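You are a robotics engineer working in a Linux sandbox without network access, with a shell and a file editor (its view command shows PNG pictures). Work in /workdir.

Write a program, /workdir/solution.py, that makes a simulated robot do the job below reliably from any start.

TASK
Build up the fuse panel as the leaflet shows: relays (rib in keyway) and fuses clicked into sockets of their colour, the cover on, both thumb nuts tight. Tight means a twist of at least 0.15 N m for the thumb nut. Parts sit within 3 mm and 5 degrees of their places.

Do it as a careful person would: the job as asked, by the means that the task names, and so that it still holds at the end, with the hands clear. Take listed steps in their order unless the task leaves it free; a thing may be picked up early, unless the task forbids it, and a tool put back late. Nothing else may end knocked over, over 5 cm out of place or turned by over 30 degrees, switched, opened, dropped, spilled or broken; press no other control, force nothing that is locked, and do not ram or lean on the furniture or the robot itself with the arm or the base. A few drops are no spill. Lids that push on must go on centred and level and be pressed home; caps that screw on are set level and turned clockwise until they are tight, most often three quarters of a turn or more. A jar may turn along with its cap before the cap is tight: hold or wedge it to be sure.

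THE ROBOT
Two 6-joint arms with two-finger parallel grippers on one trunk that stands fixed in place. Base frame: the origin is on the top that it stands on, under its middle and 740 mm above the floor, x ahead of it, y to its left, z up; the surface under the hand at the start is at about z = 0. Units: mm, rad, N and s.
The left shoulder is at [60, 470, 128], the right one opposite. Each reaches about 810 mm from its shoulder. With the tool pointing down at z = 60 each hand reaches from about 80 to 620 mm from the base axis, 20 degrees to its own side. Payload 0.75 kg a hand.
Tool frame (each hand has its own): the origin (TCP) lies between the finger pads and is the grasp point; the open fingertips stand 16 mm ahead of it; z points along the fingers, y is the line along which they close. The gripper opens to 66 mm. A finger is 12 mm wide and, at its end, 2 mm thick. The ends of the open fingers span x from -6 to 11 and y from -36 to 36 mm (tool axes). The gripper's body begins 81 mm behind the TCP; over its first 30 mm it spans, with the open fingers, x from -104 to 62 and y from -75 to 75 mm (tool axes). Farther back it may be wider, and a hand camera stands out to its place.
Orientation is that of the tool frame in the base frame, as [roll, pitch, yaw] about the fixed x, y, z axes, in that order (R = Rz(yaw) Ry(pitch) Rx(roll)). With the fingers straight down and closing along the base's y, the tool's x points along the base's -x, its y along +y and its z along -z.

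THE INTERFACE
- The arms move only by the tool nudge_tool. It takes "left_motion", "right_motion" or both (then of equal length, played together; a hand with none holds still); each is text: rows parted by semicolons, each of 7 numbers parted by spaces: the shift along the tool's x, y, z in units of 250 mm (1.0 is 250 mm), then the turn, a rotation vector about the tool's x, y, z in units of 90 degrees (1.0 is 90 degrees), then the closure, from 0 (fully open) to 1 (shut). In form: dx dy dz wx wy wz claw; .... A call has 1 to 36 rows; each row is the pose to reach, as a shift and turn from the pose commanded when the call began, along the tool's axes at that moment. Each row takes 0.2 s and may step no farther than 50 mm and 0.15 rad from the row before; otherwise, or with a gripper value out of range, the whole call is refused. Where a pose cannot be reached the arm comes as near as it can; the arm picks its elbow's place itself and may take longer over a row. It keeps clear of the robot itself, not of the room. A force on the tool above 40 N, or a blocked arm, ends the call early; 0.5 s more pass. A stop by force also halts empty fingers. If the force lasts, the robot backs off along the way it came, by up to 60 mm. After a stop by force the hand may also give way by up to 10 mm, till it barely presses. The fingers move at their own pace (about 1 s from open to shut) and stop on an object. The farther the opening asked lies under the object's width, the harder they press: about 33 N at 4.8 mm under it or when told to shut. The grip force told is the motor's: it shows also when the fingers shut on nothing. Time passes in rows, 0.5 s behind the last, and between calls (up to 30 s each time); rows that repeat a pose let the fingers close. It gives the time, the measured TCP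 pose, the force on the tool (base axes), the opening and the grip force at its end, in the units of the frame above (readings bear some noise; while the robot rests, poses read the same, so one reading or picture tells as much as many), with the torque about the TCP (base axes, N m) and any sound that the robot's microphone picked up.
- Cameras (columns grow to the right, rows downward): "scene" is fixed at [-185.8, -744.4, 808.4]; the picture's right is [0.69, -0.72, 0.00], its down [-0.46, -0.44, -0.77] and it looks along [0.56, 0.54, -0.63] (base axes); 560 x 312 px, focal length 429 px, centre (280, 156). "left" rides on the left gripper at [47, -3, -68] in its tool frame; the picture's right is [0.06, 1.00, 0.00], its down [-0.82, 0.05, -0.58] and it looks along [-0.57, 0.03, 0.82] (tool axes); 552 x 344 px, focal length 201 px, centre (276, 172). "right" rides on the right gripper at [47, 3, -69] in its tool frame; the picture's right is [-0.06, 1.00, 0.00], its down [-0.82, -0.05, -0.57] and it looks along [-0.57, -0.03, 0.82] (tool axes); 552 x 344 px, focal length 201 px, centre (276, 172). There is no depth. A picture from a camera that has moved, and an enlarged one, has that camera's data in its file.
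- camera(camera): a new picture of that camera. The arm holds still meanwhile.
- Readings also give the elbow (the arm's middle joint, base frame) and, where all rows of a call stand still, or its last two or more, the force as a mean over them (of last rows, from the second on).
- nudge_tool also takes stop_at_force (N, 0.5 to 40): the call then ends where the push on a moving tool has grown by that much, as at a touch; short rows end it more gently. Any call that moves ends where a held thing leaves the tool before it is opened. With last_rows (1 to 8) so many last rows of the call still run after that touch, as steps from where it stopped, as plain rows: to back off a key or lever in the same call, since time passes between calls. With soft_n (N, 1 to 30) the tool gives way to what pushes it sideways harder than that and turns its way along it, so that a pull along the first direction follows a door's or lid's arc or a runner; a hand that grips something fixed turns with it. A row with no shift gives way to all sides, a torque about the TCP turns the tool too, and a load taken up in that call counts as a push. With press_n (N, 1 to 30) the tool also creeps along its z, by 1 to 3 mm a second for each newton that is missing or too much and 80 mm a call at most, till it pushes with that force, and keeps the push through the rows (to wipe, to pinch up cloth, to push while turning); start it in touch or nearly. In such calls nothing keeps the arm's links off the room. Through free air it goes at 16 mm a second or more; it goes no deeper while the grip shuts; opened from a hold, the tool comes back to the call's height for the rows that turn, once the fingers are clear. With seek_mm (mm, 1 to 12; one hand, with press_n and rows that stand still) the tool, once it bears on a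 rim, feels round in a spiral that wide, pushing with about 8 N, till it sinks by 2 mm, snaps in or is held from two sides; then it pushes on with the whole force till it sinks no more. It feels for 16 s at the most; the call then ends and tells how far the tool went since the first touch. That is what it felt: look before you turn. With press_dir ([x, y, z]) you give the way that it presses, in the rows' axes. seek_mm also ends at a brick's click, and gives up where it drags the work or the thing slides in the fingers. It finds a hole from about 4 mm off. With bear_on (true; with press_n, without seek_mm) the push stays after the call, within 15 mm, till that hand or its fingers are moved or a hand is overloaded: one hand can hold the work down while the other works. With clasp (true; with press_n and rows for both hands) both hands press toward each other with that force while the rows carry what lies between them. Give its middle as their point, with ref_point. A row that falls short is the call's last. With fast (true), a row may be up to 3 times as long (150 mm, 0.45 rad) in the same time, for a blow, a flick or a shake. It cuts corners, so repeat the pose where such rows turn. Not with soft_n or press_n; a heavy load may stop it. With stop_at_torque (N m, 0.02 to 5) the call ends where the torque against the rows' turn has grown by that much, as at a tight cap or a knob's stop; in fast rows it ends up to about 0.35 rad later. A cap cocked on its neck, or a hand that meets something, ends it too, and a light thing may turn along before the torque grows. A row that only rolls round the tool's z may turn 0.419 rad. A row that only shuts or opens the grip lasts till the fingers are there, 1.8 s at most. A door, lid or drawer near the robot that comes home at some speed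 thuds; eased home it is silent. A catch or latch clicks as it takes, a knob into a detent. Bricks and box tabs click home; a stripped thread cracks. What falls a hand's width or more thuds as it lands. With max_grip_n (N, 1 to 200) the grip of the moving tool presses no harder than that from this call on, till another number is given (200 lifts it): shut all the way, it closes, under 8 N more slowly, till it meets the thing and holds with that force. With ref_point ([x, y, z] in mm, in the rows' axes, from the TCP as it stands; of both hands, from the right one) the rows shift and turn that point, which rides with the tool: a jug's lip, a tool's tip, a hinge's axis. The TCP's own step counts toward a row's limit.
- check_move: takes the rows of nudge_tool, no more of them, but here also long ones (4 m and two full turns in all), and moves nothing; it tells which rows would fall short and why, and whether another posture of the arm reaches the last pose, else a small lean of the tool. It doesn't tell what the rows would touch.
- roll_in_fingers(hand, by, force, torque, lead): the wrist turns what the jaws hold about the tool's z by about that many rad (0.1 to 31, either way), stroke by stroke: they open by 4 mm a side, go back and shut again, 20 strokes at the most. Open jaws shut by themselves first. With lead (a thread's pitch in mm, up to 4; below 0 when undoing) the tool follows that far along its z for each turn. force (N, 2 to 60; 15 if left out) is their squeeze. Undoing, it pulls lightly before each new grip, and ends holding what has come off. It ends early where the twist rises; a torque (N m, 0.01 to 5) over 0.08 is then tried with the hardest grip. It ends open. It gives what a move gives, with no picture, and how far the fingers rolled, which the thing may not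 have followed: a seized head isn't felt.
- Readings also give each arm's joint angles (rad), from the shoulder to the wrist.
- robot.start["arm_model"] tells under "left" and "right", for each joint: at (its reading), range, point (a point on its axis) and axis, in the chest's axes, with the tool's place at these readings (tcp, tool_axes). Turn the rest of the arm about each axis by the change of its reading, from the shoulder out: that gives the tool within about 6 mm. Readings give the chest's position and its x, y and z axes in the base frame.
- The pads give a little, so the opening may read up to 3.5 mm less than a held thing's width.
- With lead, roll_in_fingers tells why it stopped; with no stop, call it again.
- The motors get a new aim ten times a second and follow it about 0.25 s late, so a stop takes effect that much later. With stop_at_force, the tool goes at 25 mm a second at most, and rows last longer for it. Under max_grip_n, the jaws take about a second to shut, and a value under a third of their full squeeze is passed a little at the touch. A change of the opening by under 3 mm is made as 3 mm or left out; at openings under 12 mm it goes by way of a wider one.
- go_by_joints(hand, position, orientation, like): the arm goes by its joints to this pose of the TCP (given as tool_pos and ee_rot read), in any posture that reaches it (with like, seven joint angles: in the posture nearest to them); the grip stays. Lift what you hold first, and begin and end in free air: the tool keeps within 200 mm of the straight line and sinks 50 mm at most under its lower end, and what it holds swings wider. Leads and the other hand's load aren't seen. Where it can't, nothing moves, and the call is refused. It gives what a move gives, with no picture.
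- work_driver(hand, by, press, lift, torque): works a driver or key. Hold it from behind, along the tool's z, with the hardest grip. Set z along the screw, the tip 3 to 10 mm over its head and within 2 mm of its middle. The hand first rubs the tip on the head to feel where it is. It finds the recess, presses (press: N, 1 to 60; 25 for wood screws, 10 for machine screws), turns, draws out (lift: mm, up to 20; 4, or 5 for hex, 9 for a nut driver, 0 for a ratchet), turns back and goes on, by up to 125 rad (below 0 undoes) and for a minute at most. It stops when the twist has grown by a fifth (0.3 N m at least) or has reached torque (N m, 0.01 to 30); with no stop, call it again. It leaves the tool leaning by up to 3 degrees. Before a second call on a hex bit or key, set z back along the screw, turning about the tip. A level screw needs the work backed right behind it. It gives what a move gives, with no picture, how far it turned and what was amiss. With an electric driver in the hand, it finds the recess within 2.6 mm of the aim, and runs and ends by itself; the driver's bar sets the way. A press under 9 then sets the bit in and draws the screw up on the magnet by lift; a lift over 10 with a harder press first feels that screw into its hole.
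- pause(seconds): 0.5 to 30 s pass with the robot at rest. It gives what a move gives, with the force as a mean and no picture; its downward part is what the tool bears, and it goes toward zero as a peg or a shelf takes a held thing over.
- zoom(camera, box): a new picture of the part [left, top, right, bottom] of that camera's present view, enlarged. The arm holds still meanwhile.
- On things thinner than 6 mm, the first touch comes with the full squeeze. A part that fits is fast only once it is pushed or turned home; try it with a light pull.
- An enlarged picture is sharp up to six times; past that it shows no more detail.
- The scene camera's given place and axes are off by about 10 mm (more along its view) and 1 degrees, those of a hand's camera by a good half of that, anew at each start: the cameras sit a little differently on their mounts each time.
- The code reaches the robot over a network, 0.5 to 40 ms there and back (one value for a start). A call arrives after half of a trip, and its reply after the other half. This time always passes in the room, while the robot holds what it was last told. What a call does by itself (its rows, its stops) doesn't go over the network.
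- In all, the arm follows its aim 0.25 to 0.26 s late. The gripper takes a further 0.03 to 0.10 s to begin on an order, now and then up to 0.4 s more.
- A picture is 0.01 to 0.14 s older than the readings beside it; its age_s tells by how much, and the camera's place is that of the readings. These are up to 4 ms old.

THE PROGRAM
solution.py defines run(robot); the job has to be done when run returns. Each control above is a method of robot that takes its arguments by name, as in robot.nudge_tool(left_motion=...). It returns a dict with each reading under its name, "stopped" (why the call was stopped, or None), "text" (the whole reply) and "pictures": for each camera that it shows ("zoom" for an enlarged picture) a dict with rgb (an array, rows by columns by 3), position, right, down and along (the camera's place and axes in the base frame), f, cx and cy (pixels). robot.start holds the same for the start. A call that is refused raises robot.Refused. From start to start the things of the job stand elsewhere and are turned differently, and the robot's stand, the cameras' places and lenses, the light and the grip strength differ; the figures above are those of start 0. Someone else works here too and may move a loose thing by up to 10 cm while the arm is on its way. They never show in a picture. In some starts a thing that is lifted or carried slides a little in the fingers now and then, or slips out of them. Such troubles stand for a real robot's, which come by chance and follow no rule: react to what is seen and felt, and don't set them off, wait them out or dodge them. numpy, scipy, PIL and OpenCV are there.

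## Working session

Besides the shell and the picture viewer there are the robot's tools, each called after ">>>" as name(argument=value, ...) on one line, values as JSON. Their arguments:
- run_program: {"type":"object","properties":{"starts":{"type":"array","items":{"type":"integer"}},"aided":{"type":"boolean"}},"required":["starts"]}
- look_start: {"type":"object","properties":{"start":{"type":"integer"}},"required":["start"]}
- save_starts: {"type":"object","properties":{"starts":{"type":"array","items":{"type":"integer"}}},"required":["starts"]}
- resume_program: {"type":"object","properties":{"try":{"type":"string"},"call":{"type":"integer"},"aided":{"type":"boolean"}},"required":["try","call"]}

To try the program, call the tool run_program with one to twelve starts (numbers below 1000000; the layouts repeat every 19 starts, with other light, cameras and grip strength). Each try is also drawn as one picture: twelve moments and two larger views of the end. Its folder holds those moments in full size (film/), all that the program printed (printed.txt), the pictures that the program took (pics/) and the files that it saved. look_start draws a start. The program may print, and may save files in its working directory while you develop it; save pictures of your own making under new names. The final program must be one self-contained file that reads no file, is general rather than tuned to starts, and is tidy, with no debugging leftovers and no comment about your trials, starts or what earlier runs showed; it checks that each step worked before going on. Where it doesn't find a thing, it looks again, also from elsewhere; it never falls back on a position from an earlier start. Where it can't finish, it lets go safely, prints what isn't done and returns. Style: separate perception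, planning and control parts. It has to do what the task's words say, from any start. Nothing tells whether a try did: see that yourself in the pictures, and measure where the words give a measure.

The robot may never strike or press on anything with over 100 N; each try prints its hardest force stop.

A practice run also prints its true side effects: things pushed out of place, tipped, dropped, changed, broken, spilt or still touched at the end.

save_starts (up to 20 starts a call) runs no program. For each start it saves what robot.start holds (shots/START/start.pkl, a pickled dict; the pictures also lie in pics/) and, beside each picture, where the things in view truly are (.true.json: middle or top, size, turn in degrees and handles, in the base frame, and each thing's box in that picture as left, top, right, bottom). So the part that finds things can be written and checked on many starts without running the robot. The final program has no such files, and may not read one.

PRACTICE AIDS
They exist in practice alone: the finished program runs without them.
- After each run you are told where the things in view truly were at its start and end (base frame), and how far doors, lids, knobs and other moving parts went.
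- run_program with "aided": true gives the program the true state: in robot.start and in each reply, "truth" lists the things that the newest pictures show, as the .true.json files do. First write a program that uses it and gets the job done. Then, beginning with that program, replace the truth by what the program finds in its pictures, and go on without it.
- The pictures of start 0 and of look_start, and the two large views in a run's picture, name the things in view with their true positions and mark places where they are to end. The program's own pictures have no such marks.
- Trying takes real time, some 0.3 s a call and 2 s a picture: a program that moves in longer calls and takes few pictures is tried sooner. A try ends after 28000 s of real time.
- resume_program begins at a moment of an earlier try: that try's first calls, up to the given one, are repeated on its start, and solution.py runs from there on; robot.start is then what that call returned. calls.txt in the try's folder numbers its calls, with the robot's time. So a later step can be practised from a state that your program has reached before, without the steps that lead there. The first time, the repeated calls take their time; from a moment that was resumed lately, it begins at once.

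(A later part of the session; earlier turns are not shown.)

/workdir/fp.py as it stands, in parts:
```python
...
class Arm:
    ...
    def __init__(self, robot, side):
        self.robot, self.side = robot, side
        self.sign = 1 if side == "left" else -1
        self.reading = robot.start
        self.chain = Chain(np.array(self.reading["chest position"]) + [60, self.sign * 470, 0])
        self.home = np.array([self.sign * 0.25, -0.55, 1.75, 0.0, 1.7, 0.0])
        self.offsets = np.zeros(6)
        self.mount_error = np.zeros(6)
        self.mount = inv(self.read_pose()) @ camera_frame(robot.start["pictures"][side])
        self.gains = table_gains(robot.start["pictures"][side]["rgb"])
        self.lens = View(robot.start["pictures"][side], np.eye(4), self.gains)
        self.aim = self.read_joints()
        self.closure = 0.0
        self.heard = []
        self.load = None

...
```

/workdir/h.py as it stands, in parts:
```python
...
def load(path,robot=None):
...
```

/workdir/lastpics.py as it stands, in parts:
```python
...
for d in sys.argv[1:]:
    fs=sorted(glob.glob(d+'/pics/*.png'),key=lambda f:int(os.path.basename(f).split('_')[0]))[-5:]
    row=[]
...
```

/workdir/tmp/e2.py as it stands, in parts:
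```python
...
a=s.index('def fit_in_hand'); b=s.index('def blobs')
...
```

```bash
cd /workdir && cat src/5_scene.py; cat h.py hooks.py
```

```text
# ---- what is where

COLOURS = {"red": [FUSE], "orange": [FUSE], "yellow": [FUSE], "green": [FUSE], "blue": [FUSE, RELAY],
           "purple": [RELAY], "white": [RELAY], "dark": [NUT]}


class Scene:
    """The panel, its sockets, the loose things, and what only stands in the way."""

    def __init__(self):
        self.panel, self.table = None, None
        self.steps = leaflet_steps()
        self.places = [place for step in self.steps for place in step]
        self.things, self.fixtures, self.clutter = [], [], []
        self.failed_tools = []

    def fitted(self):
        return [Thing(place.kind, place.colour, place.seats(self.panel)[0]) for place in self.places if place.filled]

    def panel_boxes(self):
        boxes = [box.at(self.panel) for box in PANEL_BOXES]
        return boxes + [box for thing in self.fitted() for box in thing.boxes()[:2 if thing.kind is COVER else 1]]

    def boxes(self, without=()):
        """All obstacles. Until the table is surveyed, the arms keep high and do not reach far beyond the panel."""
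        if self.table is None:
            far = 400 if self.panel is None else self.panel[0, 3] + 180
            return robot_boxes() + [Box((far, -800, 0), (800, 300, 300)), Box((0, -700, 0), (700, 700, 60))]
        things = [box for thing in self.things + self.fixtures if thing not in without for box in thing.boxes()]
        return robot_boxes() + self.panel_boxes() + self.clutter + things

    def survey(self, views):
        """Take stock from views that cover the table."""
        chart = Chart(views)
        self.table, self.fixtures, self.things = chart.table(), [], []
        for kind, span in ((LEAFLET, 46), (RACKS[0], 90), (RACKS[1], 90)):
            fixture = chart.search(kind, deg(np.arange(-span, span, 2)))
            if fixture.score > 0.9:
                fixture.pose = fit_footprint(views, fixture)
                self.fixtures.append(fixture)
                chart.explain(fixture.hulls(5)[0])
        self.update(views)
        for box in self.boxes():
            chart.explain(box.corners(25 + box.corners()[:, 2].max() / 3))
        self.clutter = chart.clutter(self.table)

    def of_kind(self, kind):
        return [thing for thing in self.things if thing.kind is kind]

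    def racks(self):
        return [fixture for fixture in self.fixtures if fixture.kind in RACKS]

    def on_panel(self, thing):
        return thing.place[2] > PANEL_HEIGHT and self.panel_boxes()[0].beside(thing.place) < 4

    def rack_around(self, thing):
        """The rack in which a part's blades stick, or None."""
        upright = thing.pose[2, 2] > 0.9 and thing.place[2] > RACK_HEIGHT
        return next((rack for rack in self.racks() if upright and rack.boxes()[0].beside(thing.place) < 12), None)

    def neighbours(self, thing):
        """The small things near a thing, nearest first."""
        away = {other: norm(other.place - thing.place) for other in self.things if other.kind is not COVER}
        return sorted((other for other in away if other is not thing and away[other] < 80), key=away.get)

    def distrust(self, tool):
        """A cost for tool poses that are like those with which something failed."""
        return sum(2.0 for failed in self.failed_tools if all(np.less(gap(failed, tool), (25, 0.3))))

    def count_as_loose(self, socket):
        """Take the part in a socket for one that still has to be put in."""
        part = Thing(socket.kind, socket.colour, shifted(socket.seats(self.panel)[0], socket.started / 2 * Z))
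        part.checked, socket.filled = True, False
        self.things.append(part)

    def missing(self, things):
        """How many of each sort of thing the rest of the job needs beyond the given ones."""
        needed = [(place.colour, place.kind) for place in self.places if not place.filled]
        return collections.Counter(needed) - collections.Counter((thing.colour, thing.kind) for thing in things)

    def find_cover(self, views):
        """The cover in a list, if its handle shows with room for the rest of it."""
        others = Obstacles(robot_boxes() + self.panel_boxes() + [box for thing in self.fixtures for box in thing.boxes()])
        covers = [cover for cover in find_things(views, "dark", [COVER], self.table)
                  if others.clearance(cover.boxes()[1].skin(20)) > -12
                  and cv2.pointPolygonTest(self.table, cover.place[:2], True) > 60]
        return sorted(covers, key=lambda cover: -cover.score)[:1]

    def distractions(self, colour):
        """Convex solids that could pass for a loose thing of that colour, or that hide the table."""
        hulls = [box.corners(4) for box in robot_boxes() + [WIRES.at(self.panel)]]
        hulls += [socket.label_box(self.panel).corners(3) for socket in SOCKETS if socket.colour == colour]
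        hulls += [thing.hulls(3)[0] for thing in self.fitted()]
        for thing in self.fixtures + self.of_kind(COVER):
            if thing.kind is LEAFLET or colour in ("white", "dark"):
                hulls += thing.hulls(6 if thing.kind is LEAFLET else 3)
        return hulls + [box.corners(4) for box in self.panel_boxes() if colour == "dark"]

    def update(self, views, close=False):
        """Replace what was known of the things that the views should show by what they do show.

        Glare can look like a part, so a faint find, or one on the panel, counts only if its like is missing.
        """
        for rack in self.racks() if close else ():
            rack.pose = fit_footprint(views, rack)
        if self.missing(self.things)["dark", COVER]:
            self.things += self.find_cover([view.without(self.distractions("dark")) for view in views])
        supports = [rack.boxes()[0] for rack in self.racks()] + self.panel_boxes()[:1]
        found, kept = [], self.of_kind(COVER)
        for colour, kinds in COLOURS.items():
            hulls = self.distractions(colour)
            hulls += [corners for thing in found if colour in ("white", "dark") for corners in thing.hulls(3)]
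            cleared = [view.without(hulls) for view in views]
            found += find_things(cleared, colour, kinds, self.table, supports)
            for thing in self.things:
                if thing.colour == colour and thing.kind in kinds:
                    replaced = any(other.colour == colour and norm(other.place - thing.place) < 22 for other in found)
                    if not replaced and all(view.shows(thing.place) < 0.8 for view in cleared):
                        kept.append(thing)
        for thing in found:
            thing.checked = close and max(view.shows(thing.place, 30) for view in views) > 0.9
        self.things = []
        for thing in sorted(found + kept, key=lambda thing: self.on_panel(thing) / 4 - thing.score):
            if self.missing(self.things)[thing.colour, thing.kind] or thing.score > 0.6 and not self.on_panel(thing):
                self.things.append(thing)
"""Dev harness: logging, overlays, checkpoints."""
import fp
from dev import *
ALL=[FUSE,RELAY,NUT,COVER,LEAFLET,*RACKS]
class P(pickle.Pickler):
    def persistent_id(s,o):
        if isinstance(o,Kind): return ALL.index(o)
        if isinstance(o,Spy): return 'robot'
def load(path,robot=None):
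    class U(pickle.Unpickler):
        def persistent_load(s,i): return robot if i=='robot' else ALL[i]
    job,n=U(open(path,'rb')).load()
    fresh=Scene()
    for k,v in vars(fresh).items():
        if not hasattr(job.scene,k): setattr(job.scene,k,v)
    sc=job.scene
    if not hasattr(job,'doubts'): job.doubts=[]
    if not hasattr(job,'actions'): job.actions=0
    for p,q in zip(sc.places,fresh.places):
        for k,v in vars(q).items():
            if k not in('filled','fast','presses') or not hasattr(p,k): setattr(p,k,v)
    if hasattr(sc,'sockets'):
        for o,p in zip(sc.sockets,sc.places): p.filled=o.filled; p.fast=getattr(o,'clicked',False)
        sc.places[17].filled=getattr(sc,'covered',False); del sc.sockets
        for t in sc.of_kind(NUT): t.pose=frame(None,[*t.place[:2],10])
    return job,n
def save(job,path,n): P(open(path,'wb')).dump((job,n))
class Spy:
    def __init__(s,r): s.r=r; s.Refused=r.Refused; s.start=r.start; s.n=0; s.t=0; s.wall=0; s.truth=[]; s.pics=0; s.last={}
    def __getattr__(s,n):
        f=getattr(s.r,n)
        def g(**k):
            if time.time()-T0>LIMIT[0]: raise SystemExit('WALL LIMIT')
            t=time.time(); o=f(**k); s.wall+=time.time()-t; s.n+=1; s.t=o.get('time_s',s.t); s.last=o
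            if n in('zoom','camera'): s.truth=o.get('truth') or []; s.pics+=1
            if o.get('heard'): log('   heard',o['heard'],n)
            if o.get('stopped'): log('   STOP',n,str(o['stopped'])[:150])
            elif 'as far as' in o.get('text',''): log('   SHORT',n)
            return o
        return g
LIMIT=[4800]; SENDS=[]; R=[None]; T0=time.time(); N=[0]; LOG=[None]
def log(*a):
    if LOG[0] is None: LOG[0]=open('log.txt','w',buffering=1)
    print(f'{R[0].n if R[0] else 0}',*a,file=LOG[0])
def snap(view,things,tag,panel=None):
    im=bgr(view)
    for t in things:
        for b in t.boxes(): wire(im,view,b)
    if panel is not None: dots(im,view,apply(panel,LABEL_OUTLINE[0]),r=.7)
    n=R[0].n if R[0] else 0
    cv2.imwrite(f'd{n:04d}_{tag.split()[0]}.jpg',text(im,f'{n} {tag}'))
def rel(T): v=untwist(T); return f'{v[:3].round(1)} {np.degrees(v[3:]).round(1)}'
def wrap(owner,name):
    def deco(g):
        f=getattr(owner,name); setattr(owner,name,lambda *a,**k: g(f,*a,**k)); return g
    return deco
def keep(name,obj):
    with open(name+'.pkl','wb') as f: P(f).dump(obj)
def small(v):
    v=copy.copy(v); v.rgb=v.rgb.astype(np.float16); v.clear=v.clear.astype(np.uint8); v.arm=None; return v
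def unkeep(path):
    class U(pickle.Unpickler):
        def persistent_load(s,i): return None if i=='robot' else ALL[i]
    def fix(o):
        if isinstance(o,View): o.rgb=o.rgb.astype(np.float32); o.clear=o.clear.astype(np.float32)
        elif isinstance(o,(list,tuple)): [fix(x) for x in o]
        return o
    return fix(U(open(path,'rb')).load())
def install():
    import hooks; hooks.install()
def run(robot):
    robot=R[0]=Spy(robot); cfg=json.load(open('/workdir/tmp/cfg.json')); install()
    s=int(os.getcwd().split('start')[-1]); state=cfg.get('state','').replace('%',str(s))
    try:
        if robot.start.get('time_s',0)>1:
            job,robot.n=load('/workdir/'+state,robot)
            t=max(a.reading['time_s'] for a in job.arms)
            if abs(t-robot.start['time_s'])>8: print('STATE MISMATCH',t,robot.start['time_s'])
        else:
            job=Job(robot); job.attempt(job.get_bearings)
        exec(cfg['do'],dict(globals(),job=job,robot=robot))
    except SystemExit as e: print('EXIT',e)
    finally:
        try: save(job,f'state{robot.n:04d}.pkl',robot.n); keep('sends',SENDS)
        except Exception as e: print(e)
        print(f'calls {robot.n} sim {robot.t:.0f} wall {time.time()-T0:.0f} in calls {robot.wall:.0f} pics {robot.pics}')
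from h import *
def install():
    @wrap(Job,'attempt')
    def _(f,job,step,*a):
        save(job,f'state{R[0].n:04d}.pkl',R[0].n); log(f'== {step.__name__} sim {R[0].t:.0f} wall {time.time()-T0:.0f}')
        return f(job,step,*a)
    @wrap(Trouble,'__init__')
    def _(f,s,*a): log('  TROUBLE',*a); return f(s,*a)
    @wrap(Scene,'update')
    def _(f,sc,views,close=False):
        t=time.time(); keep(f'upd{R[0].n:04d}',([small(v) for v in views],sc,close)) if len(views)<3 else 0
        f(sc,views,close)
        if len(views)<3:
            for v in views: snap(v,sc.things+sc.fixtures,'update')
        seen=[t for t in sc.things if max(v.shows(t.place) for v in views)>.5]
        log(f'  update {time.time()-t:.1f}s',[f'{t.colour[:2]}{t.kind.name[0]} {t.score:.2f} {t.place.round().astype(int)}' for t in seen],'missing',[f'{c} {k.name}' for c,k in sc.missing(sc.things)])
    @wrap(fp,'find_again')
    def _(f,view,thing,*a):
        r=f(view,thing,*a); snap(view,[r or thing],f'hover {r.score:.2f}' if r else 'hover NONE'); log(f'  hover {r.score:.2f} dz {r.place[2]-thing.place[2]:.1f} '+rel(inv(thing.pose)@r.pose) if r else '  hover NONE'); keep(f'hov{R[0].n:04d}',(small(view),thing)); return r
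    @wrap(HandFit,'__init__')
    def _(f,fit,views,thing):
        f(fit,views,thing); g,s,grip=fit.pose,fit.share,thing.pose; snap(views[-1],[Thing(thing.kind,'',views[-1].tool@g)],f'hand {s:.2f}'); log(f'  hand {s:.2f}',rel(inv(grip)@g))
        keep(f'hand{R[0].n:04d}',([small(v) for v in views],thing,grip))
    @wrap(fp,'fit_labels')
    def _(f,views,guess,reaches,*a):
        r=f(views,guess,reaches,*a)
        if len(reaches)==4: snap(views[0],[],f'sight {r.matched}',r.pose); log(f'  labels {r.matched} {r.share:.2f}',rel(inv(guess)@r.pose))
        return r
    @wrap(Job,'take')
    def _(f,job,m):
        T=m.thing.pose@m.hold.tool
        log(f' take {m.thing} {m.thing.place.round()} {m.arm.side} cost {m.cost:.1f} open {m.opening:.0f} tilt {np.degrees(np.arccos(-T[2,2])):.0f} ->',m.place or (m.goal[:3,3].round() if m.goal is not None else None))
        if m.support is not None: log('  support',m.support[:3,3].round(),m.support[:3,2].round(2))
        f(job,m); log('  width',m.arm.width)
    @wrap(Arm,'grip')
    def _(f,arm,w,*a):
        f(arm,w,*a)
        if w==0: log('   shut',arm.width)
    @wrap(Arm,'settle')
    def _(f,arm,goal,*a):
        n=R[0].n; r=f(arm,goal,*a); log(f'   settle x{R[0].n-n} {(arm.pose[:3,3]-goal[:3,3]).round(1)} F {arm.force}'); return r
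    @wrap(Arm,'press')
    def _(f,arm,at,force,*a):
        r=f(arm,at,force,*a); log(f'   press {norm(force):.0f} z {at[2,3]:.1f} moved {(arm.pose[:3,3]-at[:3,3]).round(1)} F {arm.force} w {arm.width}'); return r
    for name in('push_in','lower_onto_studs','start_thread'):
        @wrap(Fitting,name)
        def _(f,s,name=name):
            r=f(s); log(' ',name,r,rel(inv(s.seat)@s.arm.pose@s.grip),'z0',s.at(0)[2,3].round(1)); return r
    for name in('insert','put_cover_on','screw_on'):
        @wrap(Job,name)
        def _(f,job,m):
            f(job,m); log('  FITTED',m.place,m.place.fast)
    @wrap(Arm,'click')
    def _(f,arm,top):
        r=f(arm,top); log('  click',arm.clicked,arm.side,'lean',np.degrees(np.arccos(-arm.pose[2,2])).round(),'off',(arm.pose-top)[:3,3].round(1)); return r
    @wrap(Arm,'rise')
    def _(f,arm,h,*a):
        p=arm.pose; r=f(arm,h,*a)
        if a: log('   rise',arm.side,h,r,(arm.pose-p)[:3,3].round(1),'F',arm.force,arm.width)
        return r
    @wrap(Arm,'work_loose')
    def _(f,arm):
        r=f(arm); log('  work_loose',r); return r
    @wrap(Arm,'roll')
    def _(f,arm,*a,**k):
        r=f(arm,*a,**k); log('   roll',round(a[0],1),arm.pose[:3,3].round(1),'q5',arm.q[5].round(3),'lag',(arm.aim-arm.read_joints())[5].round(3),arm.reading[arm.side+'_ft_torque'],'F',arm.force,arm.width); return r
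    @wrap(Arm,'withstands')
    def _(f,arm,t):
        n=R[0].n; q=arm.q[5]; r=f(arm,t); log('  withstands',r,R[0].n-n,'turned',(arm.q[5]-q).round(3),'lag',(arm.aim-arm.read_joints())[5].round(3),arm.reading[arm.side+'_ft_torque'],arm.width); return r
    @wrap(Job,'slide')
    def _(f,job,t,arm,tool,shift):
        log(' slide',t,t.place.round(),arm.side,shift.round(),'tilt',np.degrees(np.arccos(-tool[2,2])).round()); f(job,t,arm,tool,shift)
    @wrap(Job,'put_away')
    def _(f,job,arm): log(' put away',arm.load); f(job,arm)
    @wrap(Arm,'send')
    def _(f,arm,aims,**k):
        r=f(arm,aims,**k); SENDS.append((R[0].n,arm.side,arm.aim.copy(),arm.read_joints(),arm.force,np.array(arm.reading[arm.side+'_ft_torque']),arm.offsets.copy())); return r
    @wrap(Arm,'seek')
    def _(f,arm,*a):
        p=arm.pose; f(arm,*a); log('   seek moved',(arm.pose-p)[:3,3].round(1))
```

```bash
cd /workdir && sed -n 317,456p src/4_perception.py; cat dev.py
```

```text
        _, score, _, corner = cv2.minMaxLoc(scores)
        return score, frame(pose[:3, :3], self.wide.on_level(self.narrow.centre + corner, pose[2, 3]))


def settle_on_edges(view, thing):
    """Refine the pose of a thing that rests on a level; returns the area that speaks for it."""
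    spot = view.spotlight(thing.place, thing.kind.radius + 12, 0.33)
    thing.pose = fit_thing([spot], thing, level_prior(thing.pose, 0.15, 0.01), (4, 2, 1)).pose
    area, thing.score = agreement(view, thing)
    return area


def relay_print():
    """The two lines printed on a relay's top, at two pixels a mm. The rib lies below them."""
    lines = []
    for words in ("12 V", "40 A"):
        ink = cv2.putText(np.zeros((200, 500), np.uint8), words, (30, 150), cv2.FONT_HERSHEY_SIMPLEX, 4, 255, 18)
        x, y, width, height = cv2.boundingRect(ink)
        lines.append(np.pad(cv2.resize(ink[y:y + height, x:x + width], (32, 12), interpolation=cv2.INTER_AREA), 2))
    return cv2.GaussianBlur(np.float32(np.vstack(lines)), (0, 0), 1.0)


RELAY_PRINT = relay_print()


def read_print(view, thing):
    """Turn a relay about its z as its print tells. Returns how well that shows, or None if its top cannot be seen."""
    top = apply(thing.pose, thing.kind.size / 2 * Z)
    facing = (view.eye - top) @ thing.pose[:3, 2] / norm(view.eye - top)
    if thing.kind is not RELAY or facing < 0.45 or view.shows(top, 10) < 0.9:
        return None
    spot, steps = view.spotlight(top, 18, 0.5), np.arange(-11.5, 12, 0.5)
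    face = np.stack(np.meshgrid(steps, steps, [0], indexing="ij"), -1)[:, :, 0]
    ink = sample(spot.rgb[..., 1], spot.pixels(top + face @ thing.pose[:3, :3].T)) * (-1 if thing.colour == "white" else 1)
    ink = cv2.GaussianBlur(ink, (0, 0), 0.8) - cv2.GaussianBlur(ink, (0, 0), 8)
    matches = [cv2.matchTemplate(ink, np.rot90(RELAY_PRINT, k).copy(), cv2.TM_CCOEFF_NORMED).max() for k in range(4)]
    if max(matches) > 0.68:
        thing.pose = thing.pose @ frame(rot(Z, np.argmax(matches) * np.pi / 2))
    return max(matches)


def rests_along(view, point, kind, supports):
    """The ways a thing can rest on the line of sight to a point, on the table or on one of the supports."""
    uv = view.pixels(point)
    for R, height, odds in kind.rests:
        middle = view.on_level(uv, height)
        if all(support.beside(middle) > -5 for support in supports):
            yield R, middle, odds
        for support in supports:
            sunk = kind.size[2] / 2 if R is UP else height
            middle = view.on_level(uv, support.corners()[:, 2].max() + sunk)
            if support.beside(middle) < (12 if R is UP else 3):
                yield R, middle, 0.95 if R is UP else min(odds, 0.92)


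def locate(view, point, colour, kinds, supports=()):
    """The thing of that colour and of one of the kinds that best explains the view near a point, or None."""
    found = []
    for kind in kinds:
        matcher = Matcher(view, point, colour, kind, 16)
        for R, middle, odds in rests_along(view, point, kind, supports):
            yaws = np.arange(0, kind.period if abs(R[2, 2]) > 0.9 else 2 * np.pi, deg(15))
            best = sorted((matcher.match(frame(rot(Z, yaw) @ R, middle)) for yaw in yaws), key=lambda one: -one[0])
            found += [(score * odds, odds, Thing(kind, colour, pose)) for score, pose in best[:3 if odds == 1 else 1]]
    rated = []
    for rank, (_, odds, thing) in enumerate(sorted(found, key=lambda one: -one[0])):
        if rank < 5 or thing.pose[2, 2] > 0.9:
            area = settle_on_edges(view, thing)
            rated.append((area * odds * (1 + 0.35 * ramp(read_print(view, thing) or 0, 0.45, 0.7)), thing))
    return max(rated, key=lambda one: one[0], default=(0, None))[1]


def find_again(view, thing):
    """The thing as a close view shows it, near where it was and turned much the same; or None.

    Glare lowers the score, but a thing that has gone scores below zero. A part that shows well
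    also tells its height by its size, and a relay tells by its print where its rib is.
    """
    again = Thing(thing.kind, thing.colour, Matcher(view, thing.place, thing.colour, thing.kind, 14).match(thing.pose)[1])
    settle_on_edges(view, again)
    distance, angle = gap(again.pose, thing.pose)
    if again.score < 0 or distance > (13 if again.score > 0.5 else 5) or angle > deg(15 if again.score > 0.5 else 5):
        return None
    if again.score > 0.65 and thing.kind in (FUSE, RELAY):
        spot = view.spotlight(again.place, thing.kind.radius + 12, 0.2)
        fit = fit_thing([spot], again, level_prior(again.pose, 10, 0.003), (1.5, 1, 0.6))
        if fit.share > 0.7 and gap(fit.pose, again.pose)[0] < 10:
            again.pose = between(again.pose, fit.pose, 0.8)
    legible = read_print(view, again)
    return again if legible is None or legible > 0.6 else None


def blobs(view, colour, height, table):
    """Patches of a colour that could be things on the table: how good the view of each is, and its point."""
    scale = view.f / (view.eye[2] - height)
    mask = np.uint8(patches(view.rgb, colour, scale) * view.clear > 0.5)
    mask = cv2.morphologyEx(mask, cv2.MORPH_OPEN, disc(scale * (10 if colour == "white" else 6)))
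    _, _, stats, centres = cv2.connectedComponentsWithStats(mask)
    for area, uv in zip(stats[1:, cv2.CC_STAT_AREA], centres[1:]):
        point = view.on_level(uv, height)
        area *= (view.depth(point) / view.f) ** 2 * view.depth(point) / norm(point - view.eye)
        if 110 < area < 4000 and cv2.pointPolygonTest(table, point[:2], True) > 12:
            steep = (view.eye[2] - height) / norm(point - view.eye)
            yield steep + view.shows(point, 30) + min(area, 500) / 2000, point


def find_things(views, colour, kinds, table, supports=()):
    """All things of a colour and of the given kinds that the views show within the table's outline."""
    found, misses = [], []
    height = kinds[0].rests[0][1] + 4
    candidates = [(quality, point, view) for view in views for quality, point in blobs(view, colour, height, table)]
    for _, point, view in sorted(candidates, key=lambda one: -one[0]):
        for _ in range(3):
            rest = view.without([corners for thing in found for corners in thing.hulls(3)])
            spot = rest.spotlight(point, 32, 1.0)
            left = (likeness(spot.rgb, colour) * spot.clear).sum()
            known = any(norm(thing.place - point) < 25 for thing in found)
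            if left < (330 if known else 100) or sum(norm(miss - point) < 15 for miss in misses) > 1:
                break
            thing = locate(rest, point, colour, kinds, supports)
            if thing is None or thing.score < 0.45 or any(norm(thing.place - other.place) < 18 for other in found):
                misses.append(point)
                break
            found.append(thing)
    return found


# ---- a thing in the fingers

@functools.cache
def creases(kind):
    """Points along the edges of a body and its blades: place, direction, and the normals of the two faces."""
    rows = []
    for corners in [kind.body] + [box.corners() for box, _, _ in kind.trimmings if kind is FUSE]:
        hull = ConvexHull(corners)
        for one, others in enumerate(hull.neighbors):
            for other in others[others > one]:
                normals = hull.equations[[one, other], :3]
                a, b = corners[np.intersect1d(hull.simplices[one], hull.simplices[other])]
                count = round(norm(b - a) / 2) * (normals[0] @ normals[1] < 0.9)
from fp import *
import json,glob,pickle,sys,os,time
np.set_printoptions(suppress=True,linewidth=200,precision=2,legacy='1.25')
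def pic(path):
    d=json.load(open(path[:-4]+'.json')); d['rgb']=cv2.imread(path)[:,:,::-1]; return d
def bgr(view,scale=1,gamma=1):
    im=(255*np.clip(view.rgb[:,:,::-1].astype(np.float32)/255,0,1)**gamma).astype(np.uint8)
    return cv2.resize(im,None,fx=scale,fy=scale,interpolation=cv2.INTER_CUBIC if scale>1 else cv2.INTER_AREA)
def dots(im,view,P,col=(0,255,255),r=1):
    s=im.shape[1]/view.size[0]
    for u in (view.pixels(np.atleast_2d(P))+.5)*s-.5:
        if abs(u).max()<5000: cv2.circle(im,tuple(int(v*16) for v in u),int(16*r),col,-1,cv2.LINE_AA,4)
    return im
def wire(im,view,box,col=(0,255,255)):
    s=im.shape[1]/view.size[0]; C=box.corners()
    if view.depth(C).min()<5: return im
    u=(((view.pixels(C)+.5)*s-.5)*16).astype(int)
    for i in range(8):
        for b in (1,2,4):
            if not i&b: cv2.line(im,tuple(map(int,u[i])),tuple(map(int,u[i|b])),col,1,cv2.LINE_AA,4)
    return im
def text(im,s,y=14): cv2.putText(im,s,(3,y),0,.45,(0,0,0),3); cv2.putText(im,s,(3,y),0,.45,(0,255,255),1); return im
def sheet(ims,cols,out='/workdir/tmp/g.png'):
    H=max(i.shape[0] for i in ims);W=max(i.shape[1] for i in ims)
    ims=[cv2.copyMakeBorder(i,0,H-i.shape[0],0,W-i.shape[1],cv2.BORDER_CONSTANT) for i in ims]
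    while len(ims)%cols: ims.append(np.zeros_like(ims[0]))
    cv2.imwrite(out,np.vstack([np.hstack(ims[i:i+cols]) for i in range(0,len(ims),cols)]))
def data(run,s):
    d=pickle.load(open(f'/workdir/runs/{run:03d}_start{s}/data.pkl','rb'))
    for v in [v for vs in d['survey'] for v in vs]+[v for t,vs in d['close'] for v in vs]: v.rgb=v.rgb.astype(np.float32); v.clear=getattr(v,'clear',np.ones(v.rgb.shape[:2],np.float32))
    return d
def loadlog(d):
    out=[]
    with open(d+'/log.pkl','rb') as f:
        while True:
            try: out.append(pickle.load(f))
            except EOFError: return out
def mosaic(views,xr,yr,z=0,s=1,grid=50,T=np.eye(4),gamma=1):
    x=np.arange(xr[1],xr[0],-1/s); y=np.arange(yr[1],yr[0],-1/s)
    P=apply(T,np.stack(np.broadcast_arrays(x[:,None],y[None,:],z),-1)); out=np.zeros(P.shape,np.float32); best=np.full(P.shape[:2],1e9)
    for v in views:
        uv=v.pixels(P); d=norm(P[...,:2]-v.eye[:2])/v.eye[2]
        ok=v.holds(uv)&(v.depth(P)>10)&(d<best)
        if hasattr(v,'tool'):
            m=np.zeros(v.rgb.shape[:2],np.uint8); F=finger_sections(v.width)
            for sg in (1,-1): cv2.fillConvexPoly(m,cv2.convexHull(v.pixels(apply(v.tool,F[:11].reshape(-1,3)*[1,sg,1])).astype(np.int32)),1)
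            ok&=sample(cv2.dilate(m,np.ones((9,9))),uv)==0
        out[ok]=sample(v.rgb,uv)[ok]; best[ok]=d[ok]
    im=(255*np.clip(out/255,0,1)**gamma).astype(np.uint8)[:,:,::-1].copy()
    for t in range(int(np.ceil(xr[0]/grid))*grid,int(xr[1]),grid):
        u=min(int(round((xr[1]-t)*s)),len(x)-1); im[u,::5]=(0,255,255); cv2.putText(im,str(t),(2,u+4),0,.35,(0,255,255))
    for t in range(int(np.ceil(yr[0]/grid))*grid,int(yr[1]),grid):
        u=min(int(round((yr[1]-t)*s)),len(y)-1); im[::5,u]=(0,255,255); cv2.putText(im,str(t),(u-10,10),0,.35,(0,255,255))
    return im

def show(view,thing,size=40,cell=.35,label=''):
    sp=view.spotlight(thing.place,size,cell); im=bgr(sp)
    for b in thing.boxes(): wire(im,sp,b)
    return text(im,label)
def centre(th):
    C=np.vstack([b.corners() for b in th.kind.boxes]); return apply(th.pose,(C.min(0)+C.max(0))/2)
def save_state(job,name,**kw):
    r=job.robot; job.robot=None
    for a in job.arms: a.robot=None
    pickle.dump((job,kw),open(f'/workdir/tmp/state_{name}.pkl','wb')); job.robot=r
    for a in job.arms: a.robot=r
    print('STATE',name,'t',max(a.reading['time_s'] for a in job.arms))
def load_state(robot,name):
    job,kw=pickle.load(open(f'/workdir/tmp/state_{name}.pkl','rb')); job.robot=robot
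    for a in job.arms: a.robot=robot
    for v in kw.get('views',[]): v.rgb=v.rgb.astype(np.float32); v.clear=v.clear.astype(np.float32)
    for t in job.scene.things+job.scene.sockets: t.kind=KINDS[t.kind.name]
    return job,kw
def dump(name,im): cv2.imwrite(name+'.png',im)
def asview(job,path,side,width=66):
    p=pic(path); arm=job.arms[side=='right']
    read=arm.chain.joints(camera_frame(p)@inv(arm.mount))
    v=View(p,arm.camera_pose(read+arm.offsets),arm.gains); v.read,v.tool,v.width=read,arm.chain.tool(read+arm.offsets),width
    return v
```

```bash
cd /workdir && cat > around.py <<'E'
"""around.py RUN x y z radius first last -> crops of a world point in the run's pictures (read camera poses)"""
import sys,glob,cv2,numpy as np,os,json
d=sys.argv[1]; p=np.array(list(map(float,sys.argv[2:5]))); r=float(sys.argv[5]); a,b=int(sys.argv[6]),int(sys.argv[7])
ims=[]
for f in sorted(glob.glob(d+'/pics/*.png'),key=lambda f:int(os.path.basename(f).split('_')[0])):
    n=int(os.path.basename(f).split('_')[0])
    if not a<=n<=b or not os.path.exists(f[:-4]+'.json'): continue
    j=json.load(open(f[:-4]+'.json')); im=cv2.imread(f)
    if len(sys.argv)>8 and not ims: print(j)
    v=p-np.array(j['position']); z=v@np.array(j['along'])
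    if z<20: continue
    u=j['cx']+j['f']*(v@np.array(j['right']))/z; w=j['cy']+j['f']*(v@np.array(j['down']))/z
    if not(0<u<im.shape[1] and 0<w<im.shape[0]): continue
    s=130/(r*j['f']/z); c=cv2.warpAffine(im,np.float32([[s,0,130-s*u],[0,s,130-s*w]]),(260,260),flags=cv2.INTER_CUBIC)
    cv2.putText(c,str(n),(4,16),0,.6,(255,255,0),2); ims.append(c)
print(len(ims)); ims=ims[:30]
while len(ims)%6: ims.append(ims[0]*0)
cv2.imwrite('tmp/a.png',np.vstack([np.hstack(ims[i:i+6]) for i in range(0,len(ims),6)]))
E
python3 around.py runs/045_start121 146 -47 18 75 700 1300 v
```

```text
{'position': [156.8, -50.9, 197.2], 'right': [0.4328, 0.9015, -0.0055], 'down': [0.7945, -0.3785, 0.4749], 'along': [0.426, -0.2099, -0.88], 'f': 421.9, 'cx': 272.5, 'cy': 361.4, 'age_s': 0.049}
34
```

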